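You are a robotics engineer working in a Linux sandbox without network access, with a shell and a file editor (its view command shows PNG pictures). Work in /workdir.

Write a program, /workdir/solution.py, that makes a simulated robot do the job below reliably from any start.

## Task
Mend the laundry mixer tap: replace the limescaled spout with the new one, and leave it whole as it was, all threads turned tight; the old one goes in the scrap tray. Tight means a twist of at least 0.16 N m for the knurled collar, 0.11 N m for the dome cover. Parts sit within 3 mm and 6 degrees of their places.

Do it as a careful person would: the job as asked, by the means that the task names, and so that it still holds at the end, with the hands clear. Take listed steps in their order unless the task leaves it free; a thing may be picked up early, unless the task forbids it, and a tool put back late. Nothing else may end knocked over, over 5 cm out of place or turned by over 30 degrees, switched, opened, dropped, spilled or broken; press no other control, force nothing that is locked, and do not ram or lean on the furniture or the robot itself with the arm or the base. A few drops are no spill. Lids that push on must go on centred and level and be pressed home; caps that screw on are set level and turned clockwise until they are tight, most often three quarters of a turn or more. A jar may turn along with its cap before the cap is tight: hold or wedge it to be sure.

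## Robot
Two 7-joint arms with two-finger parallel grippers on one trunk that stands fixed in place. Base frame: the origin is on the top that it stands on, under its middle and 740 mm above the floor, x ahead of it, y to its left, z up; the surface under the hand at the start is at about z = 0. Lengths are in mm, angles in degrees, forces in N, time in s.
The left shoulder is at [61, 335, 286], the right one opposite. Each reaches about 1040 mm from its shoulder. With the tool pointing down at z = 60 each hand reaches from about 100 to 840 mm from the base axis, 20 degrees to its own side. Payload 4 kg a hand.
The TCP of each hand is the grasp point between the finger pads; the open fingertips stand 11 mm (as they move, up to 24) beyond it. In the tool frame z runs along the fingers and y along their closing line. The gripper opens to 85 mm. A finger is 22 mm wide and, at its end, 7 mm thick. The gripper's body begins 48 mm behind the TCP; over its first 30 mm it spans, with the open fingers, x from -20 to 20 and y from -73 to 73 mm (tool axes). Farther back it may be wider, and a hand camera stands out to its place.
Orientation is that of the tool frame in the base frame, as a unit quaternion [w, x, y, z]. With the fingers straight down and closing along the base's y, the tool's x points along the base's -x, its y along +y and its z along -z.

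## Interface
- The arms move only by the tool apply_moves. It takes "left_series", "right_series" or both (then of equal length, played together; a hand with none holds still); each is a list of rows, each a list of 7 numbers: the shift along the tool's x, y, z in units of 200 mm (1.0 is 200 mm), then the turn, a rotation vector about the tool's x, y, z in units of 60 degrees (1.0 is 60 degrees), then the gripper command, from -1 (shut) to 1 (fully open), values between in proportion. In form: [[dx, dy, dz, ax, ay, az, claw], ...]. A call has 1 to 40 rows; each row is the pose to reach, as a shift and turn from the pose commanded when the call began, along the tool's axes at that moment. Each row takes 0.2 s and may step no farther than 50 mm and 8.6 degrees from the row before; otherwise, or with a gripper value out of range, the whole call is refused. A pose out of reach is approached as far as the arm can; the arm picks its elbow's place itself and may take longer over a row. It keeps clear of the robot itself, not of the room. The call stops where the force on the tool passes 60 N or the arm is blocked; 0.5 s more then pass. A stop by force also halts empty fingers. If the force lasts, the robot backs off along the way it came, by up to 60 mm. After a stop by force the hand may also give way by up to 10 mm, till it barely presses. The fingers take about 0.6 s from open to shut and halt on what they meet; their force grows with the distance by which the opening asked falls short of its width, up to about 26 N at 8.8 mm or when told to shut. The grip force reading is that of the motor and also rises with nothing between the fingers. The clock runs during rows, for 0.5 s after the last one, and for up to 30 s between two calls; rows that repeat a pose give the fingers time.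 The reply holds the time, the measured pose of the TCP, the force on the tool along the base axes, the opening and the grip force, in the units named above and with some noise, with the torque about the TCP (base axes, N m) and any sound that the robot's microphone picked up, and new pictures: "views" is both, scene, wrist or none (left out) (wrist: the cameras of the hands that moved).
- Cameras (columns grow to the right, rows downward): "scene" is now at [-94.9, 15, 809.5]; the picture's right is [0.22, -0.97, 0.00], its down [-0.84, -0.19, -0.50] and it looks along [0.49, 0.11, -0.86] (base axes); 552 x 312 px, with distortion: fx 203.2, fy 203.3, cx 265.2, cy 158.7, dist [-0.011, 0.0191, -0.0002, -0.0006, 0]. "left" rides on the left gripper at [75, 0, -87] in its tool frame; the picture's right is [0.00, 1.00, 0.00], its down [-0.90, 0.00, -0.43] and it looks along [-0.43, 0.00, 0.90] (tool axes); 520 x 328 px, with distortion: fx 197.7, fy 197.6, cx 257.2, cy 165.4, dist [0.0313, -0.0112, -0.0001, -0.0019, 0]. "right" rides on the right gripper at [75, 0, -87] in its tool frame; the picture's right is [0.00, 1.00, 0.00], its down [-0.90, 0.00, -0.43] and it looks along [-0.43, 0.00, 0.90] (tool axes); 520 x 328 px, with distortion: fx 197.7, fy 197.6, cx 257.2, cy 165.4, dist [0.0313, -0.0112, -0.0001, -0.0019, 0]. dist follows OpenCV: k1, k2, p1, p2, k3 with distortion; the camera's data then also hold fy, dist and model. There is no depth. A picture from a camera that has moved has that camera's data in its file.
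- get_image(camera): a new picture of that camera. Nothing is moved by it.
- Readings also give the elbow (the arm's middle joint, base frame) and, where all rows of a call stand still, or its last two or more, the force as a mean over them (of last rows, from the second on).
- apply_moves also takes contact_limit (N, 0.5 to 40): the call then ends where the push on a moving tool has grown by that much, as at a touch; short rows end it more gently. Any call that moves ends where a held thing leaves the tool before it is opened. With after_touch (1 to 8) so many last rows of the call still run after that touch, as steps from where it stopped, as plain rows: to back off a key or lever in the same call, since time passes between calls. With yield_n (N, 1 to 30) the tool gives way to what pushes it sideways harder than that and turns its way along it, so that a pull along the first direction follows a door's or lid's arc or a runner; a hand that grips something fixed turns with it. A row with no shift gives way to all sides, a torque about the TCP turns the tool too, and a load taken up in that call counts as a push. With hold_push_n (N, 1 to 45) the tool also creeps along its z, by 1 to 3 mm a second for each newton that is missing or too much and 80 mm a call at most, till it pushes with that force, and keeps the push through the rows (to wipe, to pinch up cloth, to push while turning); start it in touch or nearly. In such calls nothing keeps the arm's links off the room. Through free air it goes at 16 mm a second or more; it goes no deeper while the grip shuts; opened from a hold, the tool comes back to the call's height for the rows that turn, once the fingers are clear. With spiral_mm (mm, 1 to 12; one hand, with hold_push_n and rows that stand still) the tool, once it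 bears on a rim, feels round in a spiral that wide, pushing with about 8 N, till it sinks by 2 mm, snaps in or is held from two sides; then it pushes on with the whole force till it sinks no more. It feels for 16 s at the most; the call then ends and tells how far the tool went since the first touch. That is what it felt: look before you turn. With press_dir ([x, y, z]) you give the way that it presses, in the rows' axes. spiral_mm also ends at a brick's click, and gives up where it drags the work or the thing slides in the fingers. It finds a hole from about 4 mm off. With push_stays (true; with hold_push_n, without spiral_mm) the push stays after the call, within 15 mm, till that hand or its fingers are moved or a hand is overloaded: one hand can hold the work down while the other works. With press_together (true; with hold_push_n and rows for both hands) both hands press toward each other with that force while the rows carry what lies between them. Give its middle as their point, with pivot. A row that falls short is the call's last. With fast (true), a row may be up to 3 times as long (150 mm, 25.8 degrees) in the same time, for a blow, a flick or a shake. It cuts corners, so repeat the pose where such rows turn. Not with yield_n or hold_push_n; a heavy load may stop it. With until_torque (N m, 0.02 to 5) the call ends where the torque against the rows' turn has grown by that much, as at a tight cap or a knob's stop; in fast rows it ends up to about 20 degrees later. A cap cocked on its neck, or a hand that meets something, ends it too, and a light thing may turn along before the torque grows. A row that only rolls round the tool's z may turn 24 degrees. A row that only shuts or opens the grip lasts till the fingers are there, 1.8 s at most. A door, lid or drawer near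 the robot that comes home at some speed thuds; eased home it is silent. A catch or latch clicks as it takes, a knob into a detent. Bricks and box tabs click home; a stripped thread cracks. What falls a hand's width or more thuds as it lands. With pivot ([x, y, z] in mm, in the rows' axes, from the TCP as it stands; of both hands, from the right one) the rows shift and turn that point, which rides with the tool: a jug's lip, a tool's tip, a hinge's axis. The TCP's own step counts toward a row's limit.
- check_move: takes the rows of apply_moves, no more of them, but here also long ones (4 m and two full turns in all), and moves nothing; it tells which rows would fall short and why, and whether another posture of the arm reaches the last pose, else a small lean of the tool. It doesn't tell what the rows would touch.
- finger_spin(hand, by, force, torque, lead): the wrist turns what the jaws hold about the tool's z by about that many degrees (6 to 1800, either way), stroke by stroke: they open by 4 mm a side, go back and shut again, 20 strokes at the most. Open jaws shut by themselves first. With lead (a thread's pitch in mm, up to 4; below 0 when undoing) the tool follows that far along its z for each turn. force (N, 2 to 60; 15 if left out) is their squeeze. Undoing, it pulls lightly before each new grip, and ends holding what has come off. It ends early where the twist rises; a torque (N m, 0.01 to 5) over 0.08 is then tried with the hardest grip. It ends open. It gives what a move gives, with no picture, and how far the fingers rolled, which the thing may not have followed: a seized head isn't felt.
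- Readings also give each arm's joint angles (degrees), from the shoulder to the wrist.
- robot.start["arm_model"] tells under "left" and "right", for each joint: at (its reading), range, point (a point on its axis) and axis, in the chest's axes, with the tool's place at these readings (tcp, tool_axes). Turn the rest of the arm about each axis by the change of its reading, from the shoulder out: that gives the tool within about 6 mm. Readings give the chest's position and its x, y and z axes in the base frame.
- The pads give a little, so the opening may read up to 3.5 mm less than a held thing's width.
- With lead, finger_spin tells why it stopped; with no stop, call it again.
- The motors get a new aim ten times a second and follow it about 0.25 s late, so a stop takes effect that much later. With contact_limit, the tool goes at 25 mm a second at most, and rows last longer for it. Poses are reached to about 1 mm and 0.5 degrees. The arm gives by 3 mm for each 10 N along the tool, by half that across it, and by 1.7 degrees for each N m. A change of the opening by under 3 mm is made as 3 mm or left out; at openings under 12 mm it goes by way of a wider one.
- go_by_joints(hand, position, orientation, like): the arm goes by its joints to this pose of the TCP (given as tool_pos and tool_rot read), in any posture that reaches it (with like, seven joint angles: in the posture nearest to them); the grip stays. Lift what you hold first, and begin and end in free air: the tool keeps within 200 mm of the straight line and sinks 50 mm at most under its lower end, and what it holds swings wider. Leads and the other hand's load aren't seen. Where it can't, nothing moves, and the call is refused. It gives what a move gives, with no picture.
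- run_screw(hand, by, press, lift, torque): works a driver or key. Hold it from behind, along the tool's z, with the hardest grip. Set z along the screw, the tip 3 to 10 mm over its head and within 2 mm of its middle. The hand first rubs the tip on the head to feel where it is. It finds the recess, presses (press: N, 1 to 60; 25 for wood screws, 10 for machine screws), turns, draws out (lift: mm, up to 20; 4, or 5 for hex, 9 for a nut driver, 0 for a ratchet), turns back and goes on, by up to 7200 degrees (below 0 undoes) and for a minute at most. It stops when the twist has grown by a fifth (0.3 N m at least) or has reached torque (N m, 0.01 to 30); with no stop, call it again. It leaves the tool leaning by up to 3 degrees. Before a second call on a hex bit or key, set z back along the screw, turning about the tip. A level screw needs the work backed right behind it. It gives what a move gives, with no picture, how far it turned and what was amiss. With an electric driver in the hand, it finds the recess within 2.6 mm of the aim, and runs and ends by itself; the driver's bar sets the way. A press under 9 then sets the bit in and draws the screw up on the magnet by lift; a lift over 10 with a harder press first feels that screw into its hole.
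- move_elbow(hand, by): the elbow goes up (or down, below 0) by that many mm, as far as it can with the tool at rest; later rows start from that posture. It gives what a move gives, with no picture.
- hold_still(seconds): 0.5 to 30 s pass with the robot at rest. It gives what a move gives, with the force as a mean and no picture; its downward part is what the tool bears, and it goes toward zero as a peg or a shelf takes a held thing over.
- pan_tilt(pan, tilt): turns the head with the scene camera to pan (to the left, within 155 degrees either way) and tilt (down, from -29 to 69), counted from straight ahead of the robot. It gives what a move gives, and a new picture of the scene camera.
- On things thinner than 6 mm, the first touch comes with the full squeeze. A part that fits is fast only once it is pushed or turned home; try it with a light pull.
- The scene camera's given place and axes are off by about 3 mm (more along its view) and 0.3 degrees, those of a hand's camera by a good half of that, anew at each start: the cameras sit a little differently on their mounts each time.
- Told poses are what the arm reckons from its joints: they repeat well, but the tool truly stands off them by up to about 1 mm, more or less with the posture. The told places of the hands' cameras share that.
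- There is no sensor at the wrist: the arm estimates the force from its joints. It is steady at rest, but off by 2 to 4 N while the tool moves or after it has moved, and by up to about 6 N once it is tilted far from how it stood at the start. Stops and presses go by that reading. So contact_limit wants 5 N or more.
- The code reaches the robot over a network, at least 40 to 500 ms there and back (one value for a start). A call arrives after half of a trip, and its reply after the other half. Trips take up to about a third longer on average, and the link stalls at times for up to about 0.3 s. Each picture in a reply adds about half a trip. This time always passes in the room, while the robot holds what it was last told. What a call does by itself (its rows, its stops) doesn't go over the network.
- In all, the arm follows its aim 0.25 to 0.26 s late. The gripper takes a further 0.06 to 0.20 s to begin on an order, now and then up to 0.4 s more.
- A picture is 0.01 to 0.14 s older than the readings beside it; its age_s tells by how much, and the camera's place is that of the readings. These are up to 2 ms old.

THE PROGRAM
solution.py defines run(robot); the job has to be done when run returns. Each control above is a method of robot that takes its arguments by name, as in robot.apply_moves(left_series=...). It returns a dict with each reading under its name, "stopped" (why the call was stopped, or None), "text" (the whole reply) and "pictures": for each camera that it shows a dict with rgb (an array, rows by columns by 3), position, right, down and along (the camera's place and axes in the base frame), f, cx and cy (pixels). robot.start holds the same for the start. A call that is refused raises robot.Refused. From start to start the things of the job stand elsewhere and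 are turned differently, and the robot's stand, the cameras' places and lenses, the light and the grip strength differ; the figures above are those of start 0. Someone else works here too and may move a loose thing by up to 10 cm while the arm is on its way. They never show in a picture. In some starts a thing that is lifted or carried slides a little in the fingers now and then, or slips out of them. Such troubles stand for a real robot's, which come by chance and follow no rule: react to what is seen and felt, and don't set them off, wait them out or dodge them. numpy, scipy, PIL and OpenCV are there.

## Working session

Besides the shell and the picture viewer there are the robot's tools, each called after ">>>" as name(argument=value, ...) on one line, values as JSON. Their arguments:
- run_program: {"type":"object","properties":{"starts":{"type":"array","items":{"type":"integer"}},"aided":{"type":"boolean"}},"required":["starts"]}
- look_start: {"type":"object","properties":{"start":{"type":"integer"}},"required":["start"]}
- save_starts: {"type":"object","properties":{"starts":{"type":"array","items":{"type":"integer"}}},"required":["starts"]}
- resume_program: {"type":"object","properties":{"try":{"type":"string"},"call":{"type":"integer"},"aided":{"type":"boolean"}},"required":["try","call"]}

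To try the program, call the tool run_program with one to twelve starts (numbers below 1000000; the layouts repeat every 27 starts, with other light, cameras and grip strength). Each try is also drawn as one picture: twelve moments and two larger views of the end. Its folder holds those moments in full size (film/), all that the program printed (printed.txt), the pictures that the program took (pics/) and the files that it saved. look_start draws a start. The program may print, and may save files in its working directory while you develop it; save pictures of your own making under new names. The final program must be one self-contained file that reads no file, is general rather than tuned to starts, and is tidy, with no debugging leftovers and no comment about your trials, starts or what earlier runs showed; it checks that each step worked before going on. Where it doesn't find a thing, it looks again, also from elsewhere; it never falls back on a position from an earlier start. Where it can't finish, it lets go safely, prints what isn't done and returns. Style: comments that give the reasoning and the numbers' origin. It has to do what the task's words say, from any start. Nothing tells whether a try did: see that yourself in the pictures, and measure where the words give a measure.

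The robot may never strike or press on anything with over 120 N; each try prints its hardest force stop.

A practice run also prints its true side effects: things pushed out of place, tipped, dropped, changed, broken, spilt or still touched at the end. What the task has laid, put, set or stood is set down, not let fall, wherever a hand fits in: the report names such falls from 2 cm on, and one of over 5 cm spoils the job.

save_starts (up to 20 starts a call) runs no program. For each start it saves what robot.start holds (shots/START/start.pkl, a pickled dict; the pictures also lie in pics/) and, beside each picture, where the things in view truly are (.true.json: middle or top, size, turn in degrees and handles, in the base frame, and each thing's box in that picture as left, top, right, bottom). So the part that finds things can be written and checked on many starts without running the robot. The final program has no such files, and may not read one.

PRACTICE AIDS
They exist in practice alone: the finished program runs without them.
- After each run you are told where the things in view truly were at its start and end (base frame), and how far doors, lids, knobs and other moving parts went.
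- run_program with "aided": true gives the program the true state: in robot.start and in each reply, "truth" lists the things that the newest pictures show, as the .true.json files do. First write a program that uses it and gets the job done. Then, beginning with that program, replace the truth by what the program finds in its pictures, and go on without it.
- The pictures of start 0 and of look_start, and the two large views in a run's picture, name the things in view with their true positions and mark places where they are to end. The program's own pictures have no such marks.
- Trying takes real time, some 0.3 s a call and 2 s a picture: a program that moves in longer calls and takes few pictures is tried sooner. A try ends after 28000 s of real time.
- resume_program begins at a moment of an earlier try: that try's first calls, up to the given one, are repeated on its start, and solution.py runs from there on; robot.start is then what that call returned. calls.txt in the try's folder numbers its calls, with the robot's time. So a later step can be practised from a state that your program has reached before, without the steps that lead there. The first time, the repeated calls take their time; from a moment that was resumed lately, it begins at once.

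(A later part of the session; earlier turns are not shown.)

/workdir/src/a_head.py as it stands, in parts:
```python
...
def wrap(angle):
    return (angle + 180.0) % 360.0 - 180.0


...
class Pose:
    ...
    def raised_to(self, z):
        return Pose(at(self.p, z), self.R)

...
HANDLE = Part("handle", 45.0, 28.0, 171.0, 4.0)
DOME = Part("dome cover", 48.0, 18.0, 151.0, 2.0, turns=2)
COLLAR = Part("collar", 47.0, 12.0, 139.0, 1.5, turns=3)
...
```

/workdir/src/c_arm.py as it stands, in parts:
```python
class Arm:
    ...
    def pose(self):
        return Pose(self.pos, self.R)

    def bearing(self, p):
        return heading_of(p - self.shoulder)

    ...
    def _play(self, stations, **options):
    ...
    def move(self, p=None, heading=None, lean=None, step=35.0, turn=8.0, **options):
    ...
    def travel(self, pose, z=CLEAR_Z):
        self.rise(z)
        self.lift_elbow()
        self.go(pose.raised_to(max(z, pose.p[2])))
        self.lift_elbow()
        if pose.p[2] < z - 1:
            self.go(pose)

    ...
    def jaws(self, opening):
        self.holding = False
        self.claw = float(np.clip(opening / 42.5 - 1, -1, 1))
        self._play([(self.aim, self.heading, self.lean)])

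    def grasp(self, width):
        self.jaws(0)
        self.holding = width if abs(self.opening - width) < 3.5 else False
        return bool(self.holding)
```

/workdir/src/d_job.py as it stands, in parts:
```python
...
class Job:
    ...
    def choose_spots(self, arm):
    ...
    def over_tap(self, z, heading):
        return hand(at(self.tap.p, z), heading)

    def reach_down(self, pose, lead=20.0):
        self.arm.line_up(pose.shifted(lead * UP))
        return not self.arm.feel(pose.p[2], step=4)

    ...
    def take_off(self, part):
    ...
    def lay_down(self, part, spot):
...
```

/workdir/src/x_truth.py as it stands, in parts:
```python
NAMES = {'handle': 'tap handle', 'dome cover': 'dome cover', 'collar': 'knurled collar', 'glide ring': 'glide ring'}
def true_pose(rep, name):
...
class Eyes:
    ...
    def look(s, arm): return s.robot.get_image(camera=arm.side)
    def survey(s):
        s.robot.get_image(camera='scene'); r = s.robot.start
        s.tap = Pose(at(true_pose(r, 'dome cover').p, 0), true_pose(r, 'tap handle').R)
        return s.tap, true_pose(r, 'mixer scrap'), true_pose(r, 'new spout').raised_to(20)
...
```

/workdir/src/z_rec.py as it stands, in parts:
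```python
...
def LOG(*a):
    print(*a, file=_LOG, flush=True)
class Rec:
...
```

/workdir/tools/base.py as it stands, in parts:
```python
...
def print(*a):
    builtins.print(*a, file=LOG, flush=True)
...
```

```bash
cd /workdir; cat > tools/ev <<'EOF'
#!/bin/bash
# events of a run
grep -v '^#' /workdir/runs/$1/log.txt | cut -c1-${2:-170}
EOF
chmod +x tools/ev; tools/ev 019_start17; grep -c lift_elbow runs/019_start17/log.txt;  grep -B1 -A1 lift_elbow runs/019_start17/log.txt | cut -c1-220 | head -20
```

```text
SPOTS right {'handle': (array([470.,  20.]), 180), 'dome cover': (array([560., -30.]), 0), 'collar': (array([430., 130.]), 0), 'glide ring': (array([ 380., -500.]), 0)}
HELD handle [-1.2  0.   1. ] tilt 0 yaw -179.8 w 44.9
HELD handle [-1.  -0.8  0.5] tilt 0 yaw -179.8 w 44.9
PART handle [-1.   1.   0.5] 0
HELD dome cover [0.2 0.2 0.2] tilt 0 yaw -90.0 w 47.9
HELD dome cover [ 0.2 -0.8 -0.5] tilt 0 yaw -90.3 w 47.9
PART dome cover [0. 1. 0.] 0
HELD collar [ 0.6 -0.  -0.6] tilt 0 yaw 147.8 w 47.6
HELD collar [ 0.7 -0.1 -0.5] tilt 0 yaw 147.8 w 47.6
PART collar [0. 0. 0.] 0
HELD glide ring [ 0.1 -0.4  0.7] tilt 1 yaw -150.9 w 50.0
HELD glide ring [-0.2 -0.1  0.9] tilt 1 yaw -151.1 w 50.0
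PART glide ring [-0.  0.  0.] 0
PLAN right 0 0.78 [292.00086505 103.45381776   9.        ] 167.0
HELD limescaled spout [-0.4 -0.2  1.9] tilt 2 rot [ 0.   1.9 -0.1] w 20.7
TRAY [0. 0. 0.] 0
HELD limescaled spout [0.7 0.4 0.7] tilt 10 rot [-0.1  0.9 -0.1] w 20.7
TRAYZ -1.9
PLAN right 18 2.56 [ 370.  -150.    78.5] -180.0
NEW [ 0.  0. -0.] 0
NEW [0. 0. 0.] 0
HELD new spout [ 0.9 -0.1 -0.2] tilt 0 rot [-0.1  0.1 -0.2] w 20.7
HELD new spout [ 0.9 -1.   0.9] tilt 0 rot [-0.2  0.1 -0.2] w 20.7
SEAT spout 1.6
HELD new spout [ 1.2 -0.5 -0.2] tilt 0 rot [-0.1  0.1 -0.1] w 20.7
PART glide ring [0. 0. 0.] 0
PART glide ring [0. 0. 0.] 0
HELD glide ring [-0.7  0.6 -0.5] tilt 0 yaw -151.2 w 50.0
HELD glide ring [-0.9  0.6 -0.2] tilt 0 yaw -150.8 w 50.0
SEAT glide ring 0.8
HELD glide ring [-0.1 -0.1  0.2] tilt 0 yaw -150.9 w 50.0
PART collar [0. 0. 0.] 0
PART collar [ 33. -45.   0.] 0
PART collar [0. 0. 0.] 0
PART collar [0. 0. 0.] 0
HELD collar [-0.1 -0.   0.6] tilt 0 yaw 177.4 w 47.6
HELD collar [ 0.  -0.4  0.4] tilt 0 yaw 177.0 w 47.6
SEAT collar 3.9
HELD collar [-0.2  0.2  0.3] tilt 0 yaw 177.0 w 47.6
TIGHT collar 8 -0.01 47.6 -13.8
TIGHT collar 8 0.27 47.6 -15.4
TIGHT collar 8 0.29 47.6 -17.8
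TIGHT collar 8 0.45 47.6 -20.5
PART dome cover [0. 0. 0.] 0
PART dome cover [0. 0. 0.] 0
HELD dome cover [ 0.6 -0.4  0.1] tilt 0 yaw -90.0 w 47.9
HELD dome cover [ 0.  -0.5 -0.7] tilt 0 yaw -89.7 w 47.9
SEAT dome cover 3.7
HELD dome cover [ 0.2  0.2 -0. ] tilt 0 yaw -89.9 w 47.9
TIGHT dome cover 5 0.14 47.9 -28.0
TIGHT dome cover 5 0.53 47.9 -29.7
PART handle [0. 0. 0.] 0
PART handle [0. 0. 0.] 0
HELD handle [-0.9 -0.6  0.4] tilt 0 yaw 178.9 w 44.9
HELD handle [-0.6 -0.4 -0.3] tilt 0 yaw 178.9 w 44.9
SEAT handle 1.7
HELD handle [-0.7 -0.3 -0.1] tilt 0 yaw 179.0 w 44.9
SNAP [-3.7 -4.8 19.9] [ 370.  -149.9  221.3] True
1
#172 t334 r move<go<travel<fit_new_spout p 240.4 -397.6 260.6 h 5.1 tl -2.2 16.8 F -0.4 -2.6 0.1 Mz 0.06 w 44.9 g 0 J 26 -10 58 124 -5 73 38
#173 t336 r lift_elbow<travel<fit_new_spout<do p 240.5 -397.6 260.6 h 5.0 tl -2.2 16.8 F -0.9 -2.6 -1.3 Mz -0.06 w 44.9 g 0 J -9 -5 28 123 -10 74 46 right hand out of reach, approached as far as the arm can: row 1
#174 t337 r jaws<fit_new_spout<do p 240.5 -397.5 260.5 h 5.0 tl -2.2 16.8 F -0.9 -2.6 -1.3 Mz -0.07 w 50.0 g 0 J -9 -5 28 123 -10 74 46
```

>>> run_program(starts=[2,5,8,9,14,15,21,24,26,28,33,38], aided=true)

```text
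start 2: the program ran to its end; ended at 740 s after 397 calls; force stops 0; side effects: none; picture: runs/020_start2/film.png
truly, at the start (base frame, mm): new spout middle [276.0, -236.0, 59.0], turned -116.0 degrees; glide ring middle [419.0, -50.0, 134.0], turned -90.0 degrees; knurled collar middle [420.0, -50.0, 145.0], turned -90.0 degrees; dome cover middle [420.0, -50.0, 160.0], turned -90.0 degrees; tap handle middle [382.0, -50.0, 190.0], turned -90.0 degrees; limescaled spout middle [341.0, -50.0, 117.0], turned -90.0 degrees; mixer scrap top [337.0, 257.0, 4.0], turned -106.0 degrees; scrap tray middle [337.0, 257.0, 14.0], turned -106.0 degrees
truly, at the end (base frame, mm): new spout middle [342.0, -50.0, 118.0], turned -91.0 degrees; glide ring middle [420.0, -51.0, 135.0], turned -104.0 degrees; knurled collar middle [420.0, -50.0, 145.0], turned -105.0 degrees; dome cover middle [420.0, -50.0, 160.0], turned 29.0 degrees; tap handle middle [382.0, -51.0, 190.0], turned -89.0 degrees; limescaled spout middle [331.0, 259.0, 31.0], turned -106.0 degrees; mixer scrap top [337.0, 257.0, 4.0], turned -106.0 degrees; leaflet middle [588.0, -394.0, 133.0], turned -107.0 degrees

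start 5: the program ran to its end; ended at 723 s after 411 calls; force stops 0; side effects: none; picture: runs/020_start5/film.png
truly, at the start (base frame, mm): new spout middle [290.0, -263.0, 59.0], turned -79.0 degrees; glide ring middle [269.0, -100.0, 134.0], turned -90.0 degrees; knurled collar middle [270.0, -100.0, 145.0], turned -90.0 degrees; dome cover middle [270.0, -100.0, 160.0], turned -90.0 degrees; tap handle middle [232.0, -100.0, 190.0], turned -90.0 degrees; limescaled spout middle [191.0, -100.0, 117.0], turned -90.0 degrees; mixer scrap top [268.0, 165.0, 4.0], turned -97.0 degrees; scrap tray middle [268.0, 165.0, 14.0], turned -97.0 degrees
truly, at the end (base frame, mm): new spout middle [192.0, -97.0, 118.0], turned -92.0 degrees; glide ring middle [271.0, -100.0, 135.0], turned -123.0 degrees; knurled collar middle [270.0, -100.0, 145.0], turned 34.0 degrees; dome cover middle [270.0, -100.0, 160.0], turned -86.0 degrees; tap handle middle [232.0, -100.0, 190.0], turned -90.0 degrees; limescaled spout middle [262.0, 167.0, 31.0], turned -97.0 degrees; mixer scrap top [268.0, 165.0, 4.0], turned -97.0 degrees; leaflet middle [566.0, -395.0, 133.0], turned -90.0 degrees; spout stand middle [301.0, -261.0, 24.0], turned -79.0 degrees

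start 8: the program ran to its end; ended at 670 s after 415 calls; force stops 0; side effects: none; picture: runs/020_start8/film.png
truly, at the start (base frame, mm): new spout middle [257.0, -271.0, 59.0], turned -69.0 degrees; glide ring middle [419.0, -50.0, 134.0], turned -90.0 degrees; knurled collar middle [420.0, -50.0, 145.0], turned -90.0 degrees; dome cover middle [420.0, -50.0, 160.0], turned -90.0 degrees; tap handle middle [382.0, -50.0, 190.0], turned -90.0 degrees; limescaled spout middle [341.0, -50.0, 117.0], turned -90.0 degrees; mixer scrap top [514.0, 207.0, 4.0], turned -91.0 degrees; spout stand middle [267.0, -268.0, 24.0], turned -69.0 degrees
truly, at the end (base frame, mm): new spout middle [342.0, -49.0, 118.0], turned -91.0 degrees; glide ring middle [420.0, -50.0, 135.0], turned 110.0 degrees; knurled collar middle [420.0, -50.0, 145.0], turned -100.0 degrees; dome cover middle [420.0, -50.0, 160.0], turned -104.0 degrees; tap handle middle [382.0, -50.0, 190.0], turned -90.0 degrees; limescaled spout middle [509.0, 206.0, 31.0], turned -91.0 degrees; mixer scrap top [514.0, 207.0, 4.0], turned -91.0 degrees; spout stand middle [267.0, -267.0, 24.0], turned -69.0 degrees

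start 9: the program ran to its end; ended at 675 s after 405 calls; force stops 0; side effects: none; picture: runs/020_start9/film.png
truly, at the start (base frame, mm): new spout middle [456.0, -264.0, 59.0], turned -88.0 degrees; glide ring middle [419.0, -50.0, 134.0], turned -90.0 degrees; knurled collar middle [420.0, -50.0, 145.0], turned -90.0 degrees; dome cover middle [420.0, -50.0, 160.0], turned -90.0 degrees; tap handle middle [382.0, -50.0, 190.0], turned -90.0 degrees; limescaled spout middle [341.0, -50.0, 117.0], turned -90.0 degrees; mixer scrap top [287.0, 184.0, 4.0], turned -93.0 degrees; scrap tray middle [287.0, 184.0, 14.0], turned -93.0 degrees
truly, at the end (base frame, mm): new spout middle [342.0, -47.0, 118.0], turned -93.0 degrees; glide ring middle [421.0, -50.0, 135.0], turned -94.0 degrees; knurled collar middle [420.0, -50.0, 145.0], turned 14.0 degrees; dome cover middle [420.0, -50.0, 160.0], turned 58.0 degrees; tap handle middle [382.0, -50.0, 190.0], turned -90.0 degrees; limescaled spout middle [282.0, 185.0, 31.0], turned -93.0 degrees; mixer scrap top [287.0, 184.0, 4.0], turned -93.0 degrees

start 14: the program ran to its end; ended at 764 s after 405 calls; force stops 0; side effects: none; picture: runs/020_start14/film.png
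truly, at the start (base frame, mm): new spout middle [320.0, -278.0, 59.0], turned -59.0 degrees; glide ring middle [369.0, 0.0, 134.0], turned -90.0 degrees; knurled collar middle [370.0, 0.0, 145.0], turned -90.0 degrees; dome cover middle [370.0, 0.0, 160.0], turned -90.0 degrees; tap handle middle [332.0, 0.0, 190.0], turned -90.0 degrees; limescaled spout middle [291.0, 0.0, 117.0], turned -90.0 degrees; mixer scrap top [296.0, 319.0, 4.0], turned -72.0 degrees; spout stand middle [329.0, -273.0, 24.0], turned -59.0 degrees; leaflet middle [641.0, -210.0, 133.0], turned -81.0 degrees; scrap tray middle [296.0, 319.0, 14.0], turned -72.0 degrees
truly, at the end (base frame, mm): new spout middle [292.0, 3.0, 118.0], turned -93.0 degrees; glide ring middle [371.0, 0.0, 135.0], turned -94.0 degrees; knurled collar middle [370.0, 0.0, 145.0], turned 27.0 degrees; dome cover middle [370.0, 0.0, 160.0], turned 28.0 degrees; tap handle middle [332.0, 0.0, 190.0], turned -90.0 degrees; limescaled spout middle [301.0, 321.0, 31.0], turned 108.0 degrees; mixer scrap top [296.0, 319.0, 4.0], turned -72.0 degrees; scrap tray middle [296.0, 319.0, 14.0], turned -72.0 degrees; spout stand middle [329.0, -273.0, 24.0], turned -59.0 degrees

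start 15: the program ran to its end; ended at 671 s after 389 calls; force stops 0; side effects: none; picture: runs/020_start15/film.png
truly, at the start (base frame, mm): new spout middle [222.0, -115.0, 59.0], turned -89.0 degrees; glide ring middle [269.0, 50.0, 134.0], turned -90.0 degrees; knurled collar middle [270.0, 50.0, 145.0], turned -90.0 degrees; dome cover middle [270.0, 50.0, 160.0], turned -90.0 degrees; tap handle middle [232.0, 50.0, 190.0], turned -90.0 degrees; limescaled spout middle [191.0, 50.0, 117.0], turned -90.0 degrees; mixer scrap top [306.0, 315.0, 4.0], turned -117.0 degrees; leaflet middle [485.0, -173.0, 133.0], turned -87.0 degrees; spout stand middle [233.0, -114.0, 24.0], turned -89.0 degrees
truly, at the end (base frame, mm): new spout middle [192.0, 51.0, 118.0], turned -91.0 degrees; glide ring middle [270.0, 49.0, 135.0], turned -158.0 degrees; knurled collar middle [270.0, 50.0, 145.0], turned 21.0 degrees; dome cover middle [270.0, 50.0, 160.0], turned 20.0 degrees; tap handle middle [232.0, 50.0, 190.0], turned -90.0 degrees; limescaled spout middle [312.0, 312.0, 31.0], turned 63.0 degrees; mixer scrap top [306.0, 315.0, 4.0], turned -117.0 degrees; scrap tray middle [306.0, 315.0, 14.0], turned -117.0 degrees

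start 21: the program ran to its end; ended at 665 s after 404 calls; force stops 0; side effects: none; picture: runs/020_start21/film.png
truly, at the start (base frame, mm): new spout middle [239.0, -275.0, 59.0], turned -72.0 degrees; glide ring middle [419.0, -50.0, 134.0], turned -90.0 degrees; knurled collar middle [420.0, -50.0, 145.0], turned -90.0 degrees; dome cover middle [420.0, -50.0, 160.0], turned -90.0 degrees; tap handle middle [382.0, -50.0, 190.0], turned -90.0 degrees; limescaled spout middle [341.0, -50.0, 117.0], turned -90.0 degrees; mixer scrap top [512.0, 244.0, 4.0], turned -82.0 degrees; scrap tray middle [512.0, 244.0, 14.0], turned -82.0 degrees
truly, at the end (base frame, mm): new spout middle [342.0, -49.0, 118.0], turned -91.0 degrees; glide ring middle [420.0, -50.0, 135.0], turned -151.0 degrees; knurled collar middle [420.0, -50.0, 145.0], turned 23.0 degrees; dome cover middle [420.0, -50.0, 160.0], turned -104.0 degrees; tap handle middle [382.0, -50.0, 190.0], turned -90.0 degrees; limescaled spout middle [507.0, 241.0, 31.0], turned -83.0 degrees; mixer scrap top [512.0, 244.0, 4.0], turned -82.0 degrees; spout stand middle [249.0, -272.0, 24.0], turned -72.0 degrees

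start 24: the program ran to its end; ended at 645 s after 402 calls; force stops 0; side effects: none; picture: runs/020_start24/film.png
truly, at the start (base frame, mm): new spout middle [246.0, -183.0, 59.0], turned -95.0 degrees; glide ring middle [419.0, 50.0, 134.0], turned -90.0 degrees; knurled collar middle [420.0, 50.0, 145.0], turned -90.0 degrees; dome cover middle [420.0, 50.0, 160.0], turned -90.0 degrees; tap handle middle [382.0, 50.0, 190.0], turned -90.0 degrees; limescaled spout middle [341.0, 50.0, 117.0], turned -90.0 degrees; mixer scrap top [292.0, 286.0, 4.0], turned -106.0 degrees; spout stand middle [256.0, -184.0, 24.0], turned -95.0 degrees; leaflet middle [673.0, -157.0, 133.0], turned -93.0 degrees; scrap tray middle [292.0, 286.0, 14.0], turned -106.0 degrees
truly, at the end (base frame, mm): new spout middle [342.0, 52.0, 118.0], turned -92.0 degrees; glide ring middle [421.0, 50.0, 135.0], turned -123.0 degrees; knurled collar middle [420.0, 50.0, 145.0], turned 19.0 degrees; dome cover middle [420.0, 50.0, 160.0], turned -86.0 degrees; tap handle middle [382.0, 50.0, 190.0], turned -90.0 degrees; limescaled spout middle [297.0, 284.0, 31.0], turned 74.0 degrees; mixer scrap top [292.0, 286.0, 4.0], turned -106.0 degrees; scrap tray middle [292.0, 286.0, 14.0], turned -106.0 degrees

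start 26: the program ran to its end; ended at 748 s after 400 calls; force stops 0; side effects: none; picture: runs/020_start26/film.png
truly, at the start (base frame, mm): new spout middle [273.0, -356.0, 59.0], turned -87.0 degrees; glide ring middle [419.0, -100.0, 134.0], turned -90.0 degrees; knurled collar middle [420.0, -100.0, 145.0], turned -90.0 degrees; dome cover middle [420.0, -100.0, 160.0], turned -90.0 degrees; tap handle middle [382.0, -100.0, 190.0], turned -90.0 degrees; limescaled spout middle [341.0, -100.0, 117.0], turned -90.0 degrees; mixer scrap top [369.0, 132.0, 4.0], turned -61.0 degrees; scrap tray middle [369.0, 132.0, 14.0], turned -61.0 degrees
truly, at the end (base frame, mm): new spout middle [342.0, -97.0, 118.0], turned -93.0 degrees; glide ring middle [420.0, -101.0, 135.0], turned -155.0 degrees; knurled collar middle [420.0, -100.0, 145.0], turned 24.0 degrees; dome cover middle [420.0, -100.0, 160.0], turned -6.0 degrees; tap handle middle [382.0, -100.0, 190.0], turned -90.0 degrees; limescaled spout middle [364.0, 131.0, 31.0], turned -61.0 degrees; mixer scrap top [369.0, 132.0, 4.0], turned -61.0 degrees; spout stand middle [283.0, -356.0, 24.0], turned -87.0 degrees

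start 28: the program ran to its end; ended at 659 s after 400 calls; force stops 0; side effects: none; picture: runs/020_start28/film.png
truly, at the start (base frame, mm): new spout middle [327.0, -179.0, 59.0], turned -123.0 degrees; glide ring middle [369.0, 50.0, 134.0], turned -90.0 degrees; knurled collar middle [370.0, 50.0, 145.0], turned -90.0 degrees; dome cover middle [370.0, 50.0, 160.0], turned -90.0 degrees; tap handle middle [332.0, 50.0, 190.0], turned -90.0 degrees; limescaled spout middle [291.0, 50.0, 117.0], turned -90.0 degrees; mixer scrap top [319.0, 386.0, 4.0], turned -110.0 degrees; leaflet middle [616.0, -220.0, 133.0], turned -98.0 degrees; spout stand middle [336.0, -185.0, 24.0], turned -123.0 degrees
truly, at the end (base frame, mm): new spout middle [292.0, 52.0, 118.0], turned -92.0 degrees; glide ring middle [371.0, 50.0, 135.0], turned -94.0 degrees; knurled collar middle [370.0, 50.0, 145.0], turned -103.0 degrees; dome cover middle [370.0, 50.0, 160.0], turned -88.0 degrees; tap handle middle [332.0, 50.0, 190.0], turned -90.0 degrees; limescaled spout middle [324.0, 385.0, 31.0], turned 71.0 degrees; mixer scrap top [319.0, 386.0, 4.0], turned -110.0 degrees; scrap tray middle [319.0, 386.0, 14.0], turned -110.0 degrees

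start 33: the program ran to its end; ended at 292 s after 156 calls; force stops 0; side effects: mixer ring is still touched; picture: runs/020_start33/film.png
truly, at the start (base frame, mm): new spout middle [304.0, -239.0, 59.0], turned -98.0 degrees; glide ring middle [419.0, -50.0, 134.0], turned -90.0 degrees; knurled collar middle [420.0, -50.0, 145.0], turned -90.0 degrees; dome cover middle [420.0, -50.0, 160.0], turned -90.0 degrees; tap handle middle [382.0, -50.0, 190.0], turned -90.0 degrees; limescaled spout middle [341.0, -50.0, 117.0], turned -90.0 degrees; mixer scrap top [476.0, 285.0, 4.0], turned -68.0 degrees; spout stand middle [315.0, -240.0, 24.0], turned -98.0 degrees; scrap tray middle [476.0, 285.0, 14.0], turned -68.0 degrees
truly, at the end (base frame, mm): new spout middle [304.0, -239.0, 59.0], turned -98.0 degrees; glide ring middle [611.0, 169.0, 4.0], turned -59.0 degrees; knurled collar middle [200.0, 80.0, 6.0], turned -46.0 degrees; dome cover middle [320.0, 120.0, 9.0], turned -24.0 degrees; tap handle middle [527.0, 99.0, 20.0], turned -120.0 degrees; limescaled spout middle [341.0, -52.0, 117.0], turned -88.0 degrees; mixer scrap top [476.0, 285.0, 4.0], turned -68.0 degrees; scrap tray middle [476.0, 285.0, 14.0], turned -68.0 degrees
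TROUBLE Trouble('the glide ring did not touch the table')

start 38: the program ran to its end; ended at 695 s after 412 calls; force stops 0; side effects: none; picture: runs/020_start38/film.png
truly, at the start (base frame, mm): new spout middle [436.0, -227.0, 59.0], turned -101.0 degrees; glide ring middle [419.0, -50.0, 134.0], turned -90.0 degrees; knurled collar middle [420.0, -50.0, 145.0], turned -90.0 degrees; dome cover middle [420.0, -50.0, 160.0], turned -90.0 degrees; tap handle middle [382.0, -50.0, 190.0], turned -90.0 degrees; limescaled spout middle [341.0, -50.0, 117.0], turned -90.0 degrees; mixer scrap top [366.0, 188.0, 4.0], turned -62.0 degrees; spout stand middle [447.0, -229.0, 24.0], turned -101.0 degrees; scrap tray middle [366.0, 188.0, 14.0], turned -62.0 degrees; leaflet middle [700.0, -364.0, 133.0], turned -84.0 degrees
truly, at the end (base frame, mm): new spout middle [342.0, -47.0, 118.0], turned -93.0 degrees; glide ring middle [421.0, -50.0, 135.0], turned -123.0 degrees; knurled collar middle [420.0, -50.0, 145.0], turned 29.0 degrees; dome cover middle [420.0, -50.0, 160.0], turned 13.0 degrees; tap handle middle [382.0, -50.0, 190.0], turned -90.0 degrees; limescaled spout middle [362.0, 184.0, 31.0], turned -62.0 degrees; mixer scrap top [366.0, 188.0, 4.0], turned -62.0 degrees
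```

```bash
cd /workdir; cat > /tmp/ev.py <<'EOF'
import re,glob,sys,numpy as np
for r in sorted(glob.glob('/workdir/runs/%s*'%sys.argv[1])):
    print('==',r.split('/')[-1])
    for l in open(r+'/log.txt'):
        l=l.strip()
        m=re.search(r'\[([^\]]*)\]',l)
        if l.startswith(('HELD','PART','TRAY ','NEW')):
            v=np.array([float(x) for x in m.group(1).split()])
            t=re.search(r'tilt (\d+)',l); rot=re.search(r'rot \[([^\]]*)\]',l)
            big=np.abs(v).max()>2.2 or (t and not rot and int(t.group(1))>1) or (rot and np.abs([float(x) for x in rot.group(1).split()]).max()>2.5)
            if big: print('  ',l[:120])
        elif l.startswith(('SNAP','DROP','TROUBLE','PLAN')) : 
            if not(l.startswith('SNAP') and 'True' in l) and not (l.startswith('PLAN') and l.split()[2]=='0'): print('  ',l[:140])
        elif l.startswith('SEAT'):
            v=float(l.split()[-1]); n=l.split()[1]
            if abs(v-{'spout':1,'glide':0.8,'collar':4,'dome':3.3,'handle':1.7}[n])>1.5: print('  ',l)
EOF
python3 /tmp/ev.py 020; python3 /tmp/ev.py 019_start10; grep -v '^#' runs/020_start33/log.txt | cut -c1-150 | head -14; tail -14 runs/020_start33/log.txt | cut -c1-250
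```

```text
== 020_start14
   HELD limescaled spout [-0.5 -1.4  2.8] tilt 12 rot [-0.4  2.1  0.5] w 20.7
   SEAT collar 6.6
   HELD collar [-1.4 -0.3  3. ] tilt 0 yaw 75.3 w 46.0
== 020_start15
== 020_start2
== 020_start21
   HELD collar [0.3 0.2 5.1] tilt 0 yaw 165.0 w 45.8
   HELD collar [ 0.7 -0.6  4.5] tilt 0 yaw 165.1 w 45.8
   SEAT handle 8.5
== 020_start24
== 020_start26
   PLAN right 12 1.96 [ 420.  -100.    78.5] -180.0
   HELD dome cover [-0.2 -0.4  5.9] tilt 0 yaw 104.8 w 46.4
   HELD dome cover [-0.2 -0.3  6. ] tilt 0 yaw 104.9 w 46.4
== 020_start28
   HELD limescaled spout [-0.5 -0.2  2.3] tilt 12 rot [-0.   1.6 -0.1] w 20.7
   SEAT spout 24.2
== 020_start33
   TROUBLE Trouble('the glide ring did not touch the table')
== 020_start38
   HELD dome cover [-0.1  0.6  5.7] tilt 0 yaw 75.1 w 46.4
   HELD glide ring [-0.7  0.3 -1. ] tilt 2 yaw 131.4 w 48.8
   HELD limescaled spout [-0.5  0.1  3.4] tilt 2 rot [-0.2  2.   0.1] w 20.7
   HELD limescaled spout [-2.1 -0.7  3.4] tilt 13 rot [-0.6  4.   0.2] w 20.7
   SEAT spout 56.4
== 020_start5
   HELD handle [ 2.6  0.4 -0.3] tilt 7 yaw -179.8 w 45.0
   PART handle [ 0.  -3.   0.5] 0
   PART glide ring [81. 54.  0.] 0
== 020_start8
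   SEAT spout 56.4
   SEAT glide ring 38.6
   SEAT collar 34.6
== 020_start9
== 019_start10
   HELD limescaled spout [-2.5 -0.4  1.7] tilt 12 rot [-0.2  1.9 -0. ] w 20.8
   PART collar [  0. -84.  -0.] 0
SPOTS left {'handle': (array([560.,  80.]), 150), 'dome cover': (array([320., 120.]), 0), 'collar': (array([200.,  80.]), 0), 'glide ring': (array([61
HELD handle [ 0.3 -0.4  0.6] tilt 0 yaw -179.9 w 44.9
HELD handle [0.4 0.1 0.2] tilt 0 yaw -179.8 w 44.9
PART handle [-0.1 -0.   0.5] 0
HELD dome cover [ 0.   0.  -1.2] tilt 0 yaw 74.2 w 46.5
HELD dome cover [-0.1 -0.4 -0.7] tilt 0 yaw 74.2 w 46.5
PART dome cover [0. 0. 0.] 0
HELD collar [-0.1  0.4  0.2] tilt 0 yaw 74.9 w 45.9
HELD collar [-0.1 -0.2 -0.7] tilt 0 yaw 74.6 w 45.9
PART collar [0. 0. 0.] 0
HELD glide ring [-0.1  0.6 -0.4] tilt 1 yaw 130.8 w 49.2
HELD glide ring [ 0.1 -0.2 -0.4] tilt 1 yaw 131.4 w 49.2
TROUBLE Trouble('the glide ring did not touch the table')
[('new spout', [304.0, -239.0, 59.0], -98.0, 0), ('glide ring', [611.0, 169.0, 4.0], -59.0, 0), ('knurled collar', [200.0, 80.0, 6.0], -46.0, 0), ('do
HELD glide ring [-0.1  0.6 -0.4] tilt 1 yaw 130.8 w 49.2
#149 t281 l move<go<travel<lay_down p 610.6 170.6 231.9 h -16.6 tl 0.1 -0.0 F -0.9 0.2 0.4 Mz 0.12 w 49.2 g 29 J 19 39 6 64 -4 77 3
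#150 t283 l move<go<travel<lay_down p 609.8 169.9 47.2 h -16.6 tl 0.1 -0.1 F 0.0 -0.4 2.3 Mz 0.15 w 49.2 g 29 J 19 51 6 78 -6 52 5
#151 pic left look<held<lay_down<do
HELD glide ring [ 0.1 -0.2 -0.4] tilt 1 yaw 131.4 w 49.2
#152 t288 l move<feel<lay_down<do p 611.2 169.5 21.9 h -16.6 tl 0.2 -0.4 F -1.1 -2.1 7.0 Mz 0.18 w 48.8 g 28 J 19 53 6 78 -6 49 5
TROUBLE Trouble('the glide ring did not touch the table')
#153 t291 r  p 300.1 -439.8 420.6 h -23.7 tl 0.1 0.1 F 0.4 -0.1 1.6 Mz -0.03 w 85.1 g 0 J -11 -7 11 92 1 95 -1
#154 pic scene 
[('new spout', [304.0, -239.0, 59.0], -98.0, 0), ('glide ring', [611.0, 169.0, 4.0], -59.0, 0), ('knurled collar', [200.0, 80.0, 6.0], -46.0, 0), ('dome cover', [320.0, 120.0, 9.0], -24.0, 0), ('tap handle', [527.0, 99.0, 20.0], -120.0, 0), ('limesca
#155 pic left 
[('new spout', [304.0, -239.0, 59.0], -98.0, 0), ('glide ring', [611.0, 169.0, 4.0], -59.0, 0), ('knurled collar', [200.0, 80.0, 6.0], -46.0, 0), ('dome cover', [320.0, 120.0, 9.0], -24.0, 0), ('tap handle', [527.0, 99.0, 20.0], -120.0, 0), ('limesca
#156 pic right 
[('new spout', [304.0, -239.0, 59.0], -98.0, 0), ('glide ring', [611.0, 169.0, 4.0], -59.0, 0), ('knurled collar', [200.0, 80.0, 6.0], -46.0, 0), ('dome cover', [320.0, 120.0, 9.0], -24.0, 0), ('tap handle', [527.0, 99.0, 20.0], -120.0, 0), ('limesca
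```

```bash
cd /workdir && for s in 8 28 38; do echo == $s; grep -B3 -A3 "SEAT spout" runs/020_start$s/log.txt | cut -c1-260; done; echo; grep -B2 -A2 "SEAT glide\|SEAT collar" runs/020_start8/log.txt | cut -c1-260;  grep -B2 -A2 "SEAT handle" runs/020_start21/log.txt | cut -c1-260; grep TIGHT runs/020_start*/log.txt | awk '{k=$1 $2; last[k]=$0; n[k]++} END{for(k in last) print n[k], last[k]}' | sort -k2 | cut -c1-90
```

```text
== 8
#202 t359 l move<line_up<fit_new_spout<do p 356.2 -50.6 233.1 h -0.5 tl 0.2 -0.3 F -1.1 -0.7 -1.9 Mz -0.03 w 20.7 g 34 J 59 27 10 86 -5 68 -47
#203 t360 l move<line_up<fit_new_spout<do p 356.5 -50.8 229.9 h -0.5 tl 0.3 -0.3 F -0.6 -0.4 -1.7 Mz -0.04 w 20.7 g 34 J 59 27 10 86 -5 67 -47
#204 t364 l move<feel<fit_new_spout<do p 356.5 -51.2 185.9 h -0.5 tl 0.3 -0.3 F 1.6 0.0 -1.9 Mz -0.04 w 20.7 g 34 J 58 30 10 90 -6 60 -47 stopped in row 17 (left hand): the force on the tool changed by as much as was asked; the commanded pose now lies on the r
SEAT spout 56.4
#205 pic left look<held_spout<fit_new_spout<do
HELD new spout [ 1.8 -0.7 -1.8] tilt 0 rot [-0.3 -0.3 -0.5] w 20.7
#206 t365 l jaws<fit_new_spout<do p 356.5 -51.3 185.9 h -0.5 tl 0.3 -0.3 F 1.6 0.1 -0.1 Mz -0.10 w 44.8 g 0 J 58 30 10 90 -6 60 -47
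== 28
#200 t358 r move<line_up<fit_new_spout<do p 304.5 49.9 232.2 h 0.2 tl 0.2 0.3 F -0.3 -0.2 -2.6 Mz 0.07 w 20.7 g 30 J 77 24 29 92 -13 66 -45
#201 t359 r move<line_up<fit_new_spout<do p 304.2 51.4 228.4 h 0.2 tl 0.2 0.3 F -0.9 -0.5 -1.9 Mz 0.20 w 20.7 g 30 J 77 25 29 93 -13 66 -45
#202 t365 r move<feel<fit_new_spout<do p 304.3 50.1 151.8 h 0.3 tl 0.2 0.6 F -1.0 -3.6 -1.6 Mz -0.01 w 20.7 g 30 J 75 30 26 100 -16 53 -42 stopped in row 28 (right hand): the force on the tool changed by as much as was asked; the commanded pose now lies on the
SEAT spout 24.2
#203 pic right look<held_spout<fit_new_spout<do
HELD new spout [-0.2  1.   1.8] tilt 1 rot [ 0.6  0.8 -0.3] w 20.7
#204 t367 r jaws<fit_new_spout<do p 304.6 51.4 152.2 h 0.3 tl 0.2 0.6 F -1.4 -1.5 1.9 Mz 0.00 w 44.9 g 0 J 75 30 26 100 -16 53 -42
== 38
#207 t378 r move<line_up<fit_new_spout<do p 355.2 -50.0 234.1 h -0.2 tl 0.1 0.1 F -1.0 -0.3 -1.9 Mz 0.19 w 20.7 g 34 J 46 17 3 100 -1 63 -42
#208 t378 r move<line_up<fit_new_spout<do p 355.8 -51.0 230.0 h -0.2 tl 0.1 0.1 F 0.1 0.7 -1.6 Mz 0.21 w 20.7 g 35 J 46 18 3 100 -1 62 -42
#209 t383 r move<feel<fit_new_spout<do p 356.1 -50.2 186.0 h -0.2 tl 0.1 0.1 F -0.9 -0.4 -1.9 Mz -0.05 w 20.7 g 34 J 45 21 3 105 -1 54 -42 stopped in row 17 (right hand): the force on the tool changed by as much as was asked; the commanded pose now lies on the
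SEAT spout 56.4
#210 pic right look<held_spout<fit_new_spout<do
HELD new spout [ 0.2 -0.4 -1.6] tilt 0 rot [ 0.1 -0.1  0.2] w 20.7
#211 t384 r jaws<fit_new_spout<do p 356.3 -50.9 186.3 h -0.2 tl 0.1 0.1 F -1.6 -0.4 -0.1 Mz -0.06 w 44.8 g 0 J 45 21 3 105 -1 54 -42

#230 t398 r move<line_up<put_on<do p 421.3 -50.2 215.0 h 38.5 tl -0.1 0.1 F 0.4 0.6 0.7 Mz 0.13 w 49.6 g 34 J 33 25 -7 92 3 63 -2
#231 t401 r move<feel<put_on<do p 420.8 -49.8 191.6 h 38.5 tl -0.3 0.0 F 1.3 3.0 -0.6 Mz -0.01 w 49.6 g 33 J 33 27 -7 94 3 59 -2 stopped in row 15 (right hand): the force on the tool changed by as much as was asked; the commanded pose now lies on the row's lin
SEAT glide ring 38.6
#232 pic right look<held<put_on<do
HELD glide ring [ 0.1  0.4 -0. ] tilt 0 yaw -142.5 w 49.6
--
#254 t428 r move<line_up<put_on<do p 420.1 -50.0 215.5 h 98.2 tl -0.3 0.2 F 2.0 2.0 0.7 Mz 0.16 w 46.0 g 34 J 26 26 -17 92 8 64 53
#255 t431 r move<feel<put_on<do p 420.7 -49.9 196.6 h 98.3 tl -0.3 0.2 F 1.7 2.2 0.1 Mz 0.06 w 46.0 g 34 J 26 27 -17 94 8 60 53 stopped in row 12 (right hand): the force on the tool changed by as much as was asked; the commanded pose now lies on the row's line
SEAT collar 34.6
#256 pic right look<held<put_on<do
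HELD collar [-0.2  0.4  0.1] tilt 0 yaw 165.3 w 46.0
#382 t640 r move<line_up<put_on<do p 421.3 -50.5 218.7 h 0.9 tl 0.3 -0.1 F 1.6 1.4 -0.1 Mz 0.08 w 44.8 g 40 J 35 25 -4 92 2 63 -39
#383 t642 r move<feel<put_on<do p 420.7 -50.2 206.1 h 0.9 tl 0.2 -0.1 F -0.6 1.6 -0.4 Mz -0.02 w 44.8 g 40 J 35 26 -4 93 2 61 -39 stopped in row 8 (right hand): the force on the tool changed by as much as was asked; the commanded pose now lies on the row's lin
SEAT handle 8.5
#384 pic right look<held<put_on<do
HELD handle [-0.8  0.1  0.3] tilt 0 yaw 179.9 w 44.8
2 runs/020_start14/log.txt:TIGHT collar 9 0.76 46.4 10.1
8 runs/020_start14/log.txt:TIGHT dome cover 5 0.1 46.4 -106.3
6 runs/020_start15/log.txt:TIGHT collar 9 0.8 46.9 1.7
2 runs/020_start15/log.txt:TIGHT dome cover 5 0.6 46.4 -114.9
4 runs/020_start2/log.txt:TIGHT collar 8 0.23 47.6 -104.1
4 runs/020_start2/log.txt:TIGHT dome cover 6 0.23 47.6 6.1
2 runs/020_start21/log.txt:TIGHT collar 9 0.75 45.8 96.5
8 runs/020_start21/log.txt:TIGHT dome cover 7 0.09 47.6 82.5
12 runs/020_start24/log.txt:TIGHT collar 11 0.53 47.2 14.4
4 runs/020_start24/log.txt:TIGHT dome cover 6 0.96 47.2 12.9
2 runs/020_start26/log.txt:TIGHT collar 9 0.74 46.1 8.3
4 runs/020_start26/log.txt:TIGHT dome cover 5 0.86 46.8 -112.8
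6 runs/020_start28/log.txt:TIGHT collar 9 0.61 46.1 0.8
4 runs/020_start28/log.txt:TIGHT dome cover 6 0.15 47.6 9.5
6 runs/020_start38/log.txt:TIGHT collar 9 0.85 46.4 11.6
11 runs/020_start38/log.txt:TIGHT dome cover 6 0.85 46.7 -95.4
8 runs/020_start5/log.txt:TIGHT collar 9 0.65 47.1 -21.4
2 runs/020_start5/log.txt:TIGHT dome cover 6 0.66 46.8 -13.3
4 runs/020_start8/log.txt:TIGHT collar 9 0.63 46.0 -25.7
12 runs/020_start8/log.txt:TIGHT dome cover 8 0.55 47.7 82.3
6 runs/020_start9/log.txt:TIGHT collar 9 0.66 46.4 -4.0
2 runs/020_start9/log.txt:TIGHT dome cover 6 0.58 46.8 10.7
```

```bash
cd /workdir && for s in 21 2; do echo == $s; grep "tighten" runs/020_start$s/log.txt | tail -$((s==21?34:14)) | awk '{printf "%s %s %s z%s h%s tl %s %s F %s %s %s Mz %s w %s g %s %s\n",$1,$2,substr($4,1,5),$8,$10,$12,$13,$15,$16,$17,$19,$21,$23,($32=="stopped"?"STOP":"")}'; done; grep -h "tighten" runs/020_start21/log.txt | grep stopped | head -1 | cut -c150-
```

```text
== 21
#328 t566 move< z177.0 h-22.1 tl 0.1 -0.1 F 2.5 3.0 1.2 Mz 0.06 w 47.6 g 40 
#329 t567 jaws< z176.6 h-22.1 tl 0.1 -0.1 F 1.1 1.3 1.5 Mz -0.04 w 62.3 g 0 
#330 t569 move< z176.4 h98.2 tl 0.0 0.0 F 0.5 -0.2 0.7 Mz -0.13 w 62.3 g 0 
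#331 t571 jaws< z176.5 h98.1 tl 0.2 0.0 F 3.5 -0.5 1.3 Mz -0.06 w 47.6 g 40 
#332 t574 move< z176.2 h-22.0 tl 0.0 -0.0 F 0.8 0.5 0.7 Mz -0.05 w 47.6 g 40 
#333 t574 jaws< z176.1 h-22.0 tl 0.0 -0.0 F 1.1 1.2 0.7 Mz 0.02 w 62.3 g 0 
#334 t577 move< z175.5 h98.1 tl 0.0 -0.2 F 1.1 0.1 1.4 Mz 0.10 w 62.3 g 0 
#335 t579 jaws< z176.2 h98.0 tl 0.4 0.3 F 3.3 -0.1 1.1 Mz 0.03 w 47.2 g 40 
#336 t581 move< z175.7 h-22.1 tl -0.1 -0.1 F 1.8 2.3 1.3 Mz -0.01 w 47.2 g 39 
#337 t582 jaws< z175.4 h-22.1 tl -0.0 -0.1 F 1.1 -0.2 1.7 Mz 0.06 w 61.9 g 0 
#338 t585 move< z175.7 h98.4 tl -0.3 -0.0 F 0.3 1.1 0.0 Mz -0.08 w 61.9 g 0 
#339 t587 jaws< z176.0 h98.2 tl 0.2 0.2 F 3.2 2.0 0.6 Mz -0.04 w 47.2 g 39 
#340 t589 move< z175.5 h-21.9 tl 0.1 -0.1 F 3.4 1.1 0.6 Mz 0.04 w 47.2 g 39 
#341 t590 jaws< z175.5 h-21.9 tl 0.1 -0.0 F 1.2 0.9 1.5 Mz 0.10 w 61.9 g 0 
#342 t593 move< z175.0 h98.0 tl -0.0 0.2 F 0.7 -0.6 1.0 Mz -0.12 w 61.9 g 0 
#343 t594 jaws< z175.8 h98.0 tl 0.2 0.3 F 2.6 1.7 1.3 Mz -0.08 w 47.2 g 40 
#344 t597 move< z175.4 h-21.7 tl 0.2 0.2 F 2.2 2.2 0.8 Mz 0.15 w 46.9 g 38 
#345 t598 jaws< z175.2 h-22.0 tl 0.0 0.1 F -0.3 0.8 -0.2 Mz -0.06 w 62.3 g 0 
#346 t601 move< z175.6 h98.2 tl 0.3 0.2 F -0.2 1.1 0.3 Mz -0.06 w 62.6 g 0 
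#347 t602 jaws< z175.6 h98.0 tl 0.3 0.0 F 3.3 -0.3 2.6 Mz -0.08 w 46.9 g 40 
#348 t603 move< z175.4 h90.6 tl 0.3 0.2 F 3.8 3.2 0.5 Mz 0.01 w 47.6 g 36 STOP
#349 t604 move< z175.4 h88.1 tl 0.3 0.2 F 3.7 1.6 0.8 Mz 0.12 w 47.6 g 40 
#350 t605 move< z175.4 h85.7 tl 0.2 0.3 F 2.9 2.3 0.5 Mz 0.17 w 47.6 g 40 
#351 t606 move< z175.4 h83.4 tl 0.2 0.3 F 4.5 2.6 0.3 Mz 0.20 w 47.6 g 40 
#352 t606 move< z175.4 h80.5 tl 0.2 0.3 F 4.0 2.7 1.5 Mz 0.13 w 47.6 g 40 
#353 t607 jaws< z175.6 h80.0 tl 0.2 0.3 F 1.2 -0.2 -0.5 Mz -0.01 w 62.6 g 0 
#354 t608 move< z175.2 h97.9 tl 0.1 0.3 F 0.8 0.9 0.4 Mz -0.06 w 62.6 g 0 
#355 t610 jaws< z175.3 h97.8 tl 0.3 0.3 F 3.7 0.7 0.2 Mz -0.04 w 47.6 g 39 
#356 t611 move< z175.5 h89.4 tl 0.4 0.4 F 1.2 -0.1 2.7 Mz -0.23 w 47.6 g 40 STOP
#357 t612 move< z175.5 h87.7 tl 0.4 0.4 F 1.7 0.7 1.5 Mz 0.13 w 47.6 g 39 
#358 t613 move< z175.5 h85.1 tl 0.4 0.4 F 1.6 0.4 0.6 Mz 0.19 w 47.6 g 40 
#359 t613 move< z175.5 h82.5 tl 0.4 0.4 F 1.8 0.3 0.5 Mz 0.09 w 47.6 g 40 
#360 t614 move< z175.5 h81.0 tl 0.4 0.4 F 1.7 0.1 0.8 Mz 0.76 w 47.6 g 39 
#361 t615 jaws< z175.4 h79.5 tl 0.5 0.3 F 1.0 1.1 1.3 Mz 0.03 w 62.3 g 0 
== 2
#340 t658 move< z175.2 h-106.1 tl 0.0 0.0 F 0.0 -2.3 -0.5 Mz -0.04 w 46.4 g 30 
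#341 t660 jaws< z175.2 h-106.1 tl 0.0 0.0 F 0.2 -0.1 -1.1 Mz 0.04 w 62.3 g 0 
#342 t662 move< z174.8 h14.1 tl -0.1 -0.2 F 1.2 -2.3 -0.5 Mz 0.04 w 62.3 g 0 
#343 t664 jaws< z175.5 h13.9 tl 0.1 -0.2 F 1.1 -5.2 -1.2 Mz 0.09 w 46.4 g 30 
#344 t667 move< z174.9 h-106.0 tl -0.0 -0.2 F 1.1 -2.5 -0.1 Mz 0.19 w 46.4 g 30 
#345 t668 jaws< z175.0 h-106.1 tl -0.0 -0.2 F 2.0 -0.7 0.0 Mz 0.14 w 62.3 g 0 
#346 t671 move< z174.8 h13.8 tl -0.1 -0.2 F 0.6 -0.5 2.4 Mz 0.01 w 62.3 g 0 
#347 t673 jaws< z175.1 h13.6 tl -0.1 -0.1 F 1.1 -3.6 2.4 Mz -0.04 w 46.4 g 29 
#348 t674 move< z175.0 h12.9 tl 0.0 -0.2 F 2.1 -2.6 -0.1 Mz -0.16 w 47.6 g 30 STOP
#349 t675 move< z175.0 h11.1 tl 0.0 -0.3 F 2.1 -4.2 -0.8 Mz 0.25 w 47.6 g 30 
#350 t676 move< z175.0 h8.7 tl 0.1 -0.3 F 2.4 -2.8 -1.1 Mz 0.15 w 47.6 g 30 
#351 t677 move< z174.9 h6.1 tl 0.0 -0.2 F 3.3 -2.8 -1.0 Mz 0.23 w 47.6 g 30 
#352 t678 move< z174.9 h4.4 tl 0.1 -0.2 F 2.4 -2.3 -2.4 Mz 0.55 w 47.6 g 30 
#353 t679 jaws< z175.0 h3.4 tl 0.1 -0.2 F -0.2 -0.1 -1.5 Mz -0.07 w 62.9 g 0 
hand): the torque grew by the amount asked; the commanded pose is now the measured one
```

```bash
cd /workdir
cat > src/x_torque.py <<'EOF'
def run(robot):
    robot = Rec(robot)
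    j = Job(robot); j.survey()
    arm = j.arms[0]; j.arm = arm; j.taps['left'] = j.tap
    c, spots = j.choose_spots(arm)
    def probe(part, steps):
        for d in steps:
            arm.move(heading=arm.heading + d, step=10, turn=6)
            m0 = arm.moment[2]
            arm._play([(arm.aim, arm.heading, arm.lean)] * 4); m1 = arm.moment[2]
            r = robot.hold_still(seconds=0.5); m2 = r['left_moment'][2]
            P = true_pose(j.eyes.look(arm), NAMES[part.name])
            LOG('T', part.name, 'cmd %.1f hand %.1f part %s z %s  Mz %.2f %.2f %.2f w %.1f' % (wrap(arm.heading), arm.pose.heading, P.info['yaw'], P.info['centre'][2], m0, m1, m2, arm.opening))
    j.take_off(HANDLE); j.lay_down(HANDLE, spots['handle'])
    for part in (DOME, COLLAR):
        grip = j.over_tap(part.seat + part.grip_z, arm.bearing(j.tap.p))
        arm.travel(grip.raised_to(250)); arm.jaws(66); j.reach_down(grip); arm.grasp(part.width)
        probe(part, [0, 2, 2, 2, 4, 5, 5, 10, 10, 20, -20, -10, -10, -5, -5, -4, -3, -3, -3, -3, -3, -3, -3, -3, 3, 3, 3, 3, 5, 5])
        arm.jaws(66)
        if part is DOME:
            j.take_off(DOME); j.lay_down(DOME, spots['dome cover'])
EOF
cat src/a_head.py src/c_arm.py src/d_job.py src/z_rec.py src/x_truth.py src/x_torque.py > solution.py
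```

```text
(no output)
```

>>> run_program(starts=[21], aided=true)

```text
start 21: the program crashed; ended at 31 s after 15 calls; force stops 0; side effects: mixer handle is still touched; picture: runs/021_start21/film.png
truly, at the start (base frame, mm): new spout middle [239.0, -275.0, 59.0], turned -72.0 degrees; glide ring middle [419.0, -50.0, 134.0], turned -90.0 degrees; knurled collar middle [420.0, -50.0, 145.0], turned -90.0 degrees; dome cover middle [420.0, -50.0, 160.0], turned -90.0 degrees; tap handle middle [382.0, -50.0, 190.0], turned -90.0 degrees; limescaled spout middle [341.0, -50.0, 117.0], turned -90.0 degrees; mixer scrap top [512.0, 244.0, 4.0], turned -82.0 degrees; scrap tray middle [512.0, 244.0, 14.0], turned -82.0 degrees
truly, at the end (base frame, mm): new spout middle [239.0, -275.0, 59.0], turned -72.0 degrees; glide ring middle [419.0, -50.0, 134.0], turned -90.0 degrees; knurled collar middle [420.0, -50.0, 145.0], turned -90.0 degrees; dome cover middle [420.0, -50.0, 160.0], turned -90.0 degrees; tap handle middle [382.0, -51.0, 229.0], turned -90.0 degrees; limescaled spout middle [341.0, -50.0, 117.0], turned -90.0 degrees; mixer scrap top [512.0, 244.0, 4.0], turned -82.0 degrees; spout stand middle [249.0, -272.0, 24.0], turned -72.0 degrees; scrap tray middle [512.0, 244.0, 14.0], turned -82.0 degrees; leaflet middle [642.0, -405.0, 133.0], turned -109.0 degrees
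Traceback (most recent call last):
  File "solution.py", line 730, in run
    j.take_off(HANDLE); j.lay_down(HANDLE, spots['handle'])
                                           ~~~~~^^^^^^^^^^
TypeError: 'NoneType' object is not subscriptable
```

```bash
cd /workdir && grep '^T ' runs/021_start21/log.txt
```

```text
(no output)
```

```bash
cd /workdir && sed -i "s/arm = j.arms\[0\]/arm = j.arms[1]/; s/j.taps\['left'\]/j.taps['right']/; s/left_moment/right_moment/" src/x_torque.py && cat src/a_head.py src/c_arm.py src/d_job.py src/z_rec.py src/x_truth.py src/x_torque.py > solution.py
```

```text
(no output)
```

>>> run_program(starts=[21], aided=true)

```text
start 21: the program ran to its end; ended at 350 s after 322 calls; force stops 0; side effects: none; picture: runs/022_start21/film.png
truly, at the start (base frame, mm): new spout middle [239.0, -275.0, 59.0], turned -72.0 degrees; glide ring middle [419.0, -50.0, 134.0], turned -90.0 degrees; knurled collar middle [420.0, -50.0, 145.0], turned -90.0 degrees; dome cover middle [420.0, -50.0, 160.0], turned -90.0 degrees; tap handle middle [382.0, -50.0, 190.0], turned -90.0 degrees; limescaled spout middle [341.0, -50.0, 117.0], turned -90.0 degrees; mixer scrap top [512.0, 244.0, 4.0], turned -82.0 degrees; scrap tray middle [512.0, 244.0, 14.0], turned -82.0 degrees
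truly, at the end (base frame, mm): new spout middle [239.0, -275.0, 59.0], turned -72.0 degrees; glide ring middle [420.0, -50.0, 135.0], turned -88.0 degrees; knurled collar middle [420.0, -50.0, 145.0], turned -69.0 degrees; dome cover middle [190.0, 100.0, 9.0], turned -91.0 degrees; tap handle middle [301.0, 87.0, 20.0], turned -30.0 degrees; limescaled spout middle [342.0, -51.0, 117.0], turned -89.0 degrees; mixer scrap top [512.0, 244.0, 4.0], turned -82.0 degrees; spout stand middle [249.0, -272.0, 24.0], turned -72.0 degrees; scrap tray middle [512.0, 244.0, 14.0], turned -82.0 degrees; leaflet middle [642.0, -405.0, 133.0], turned -109.0 degrees
```

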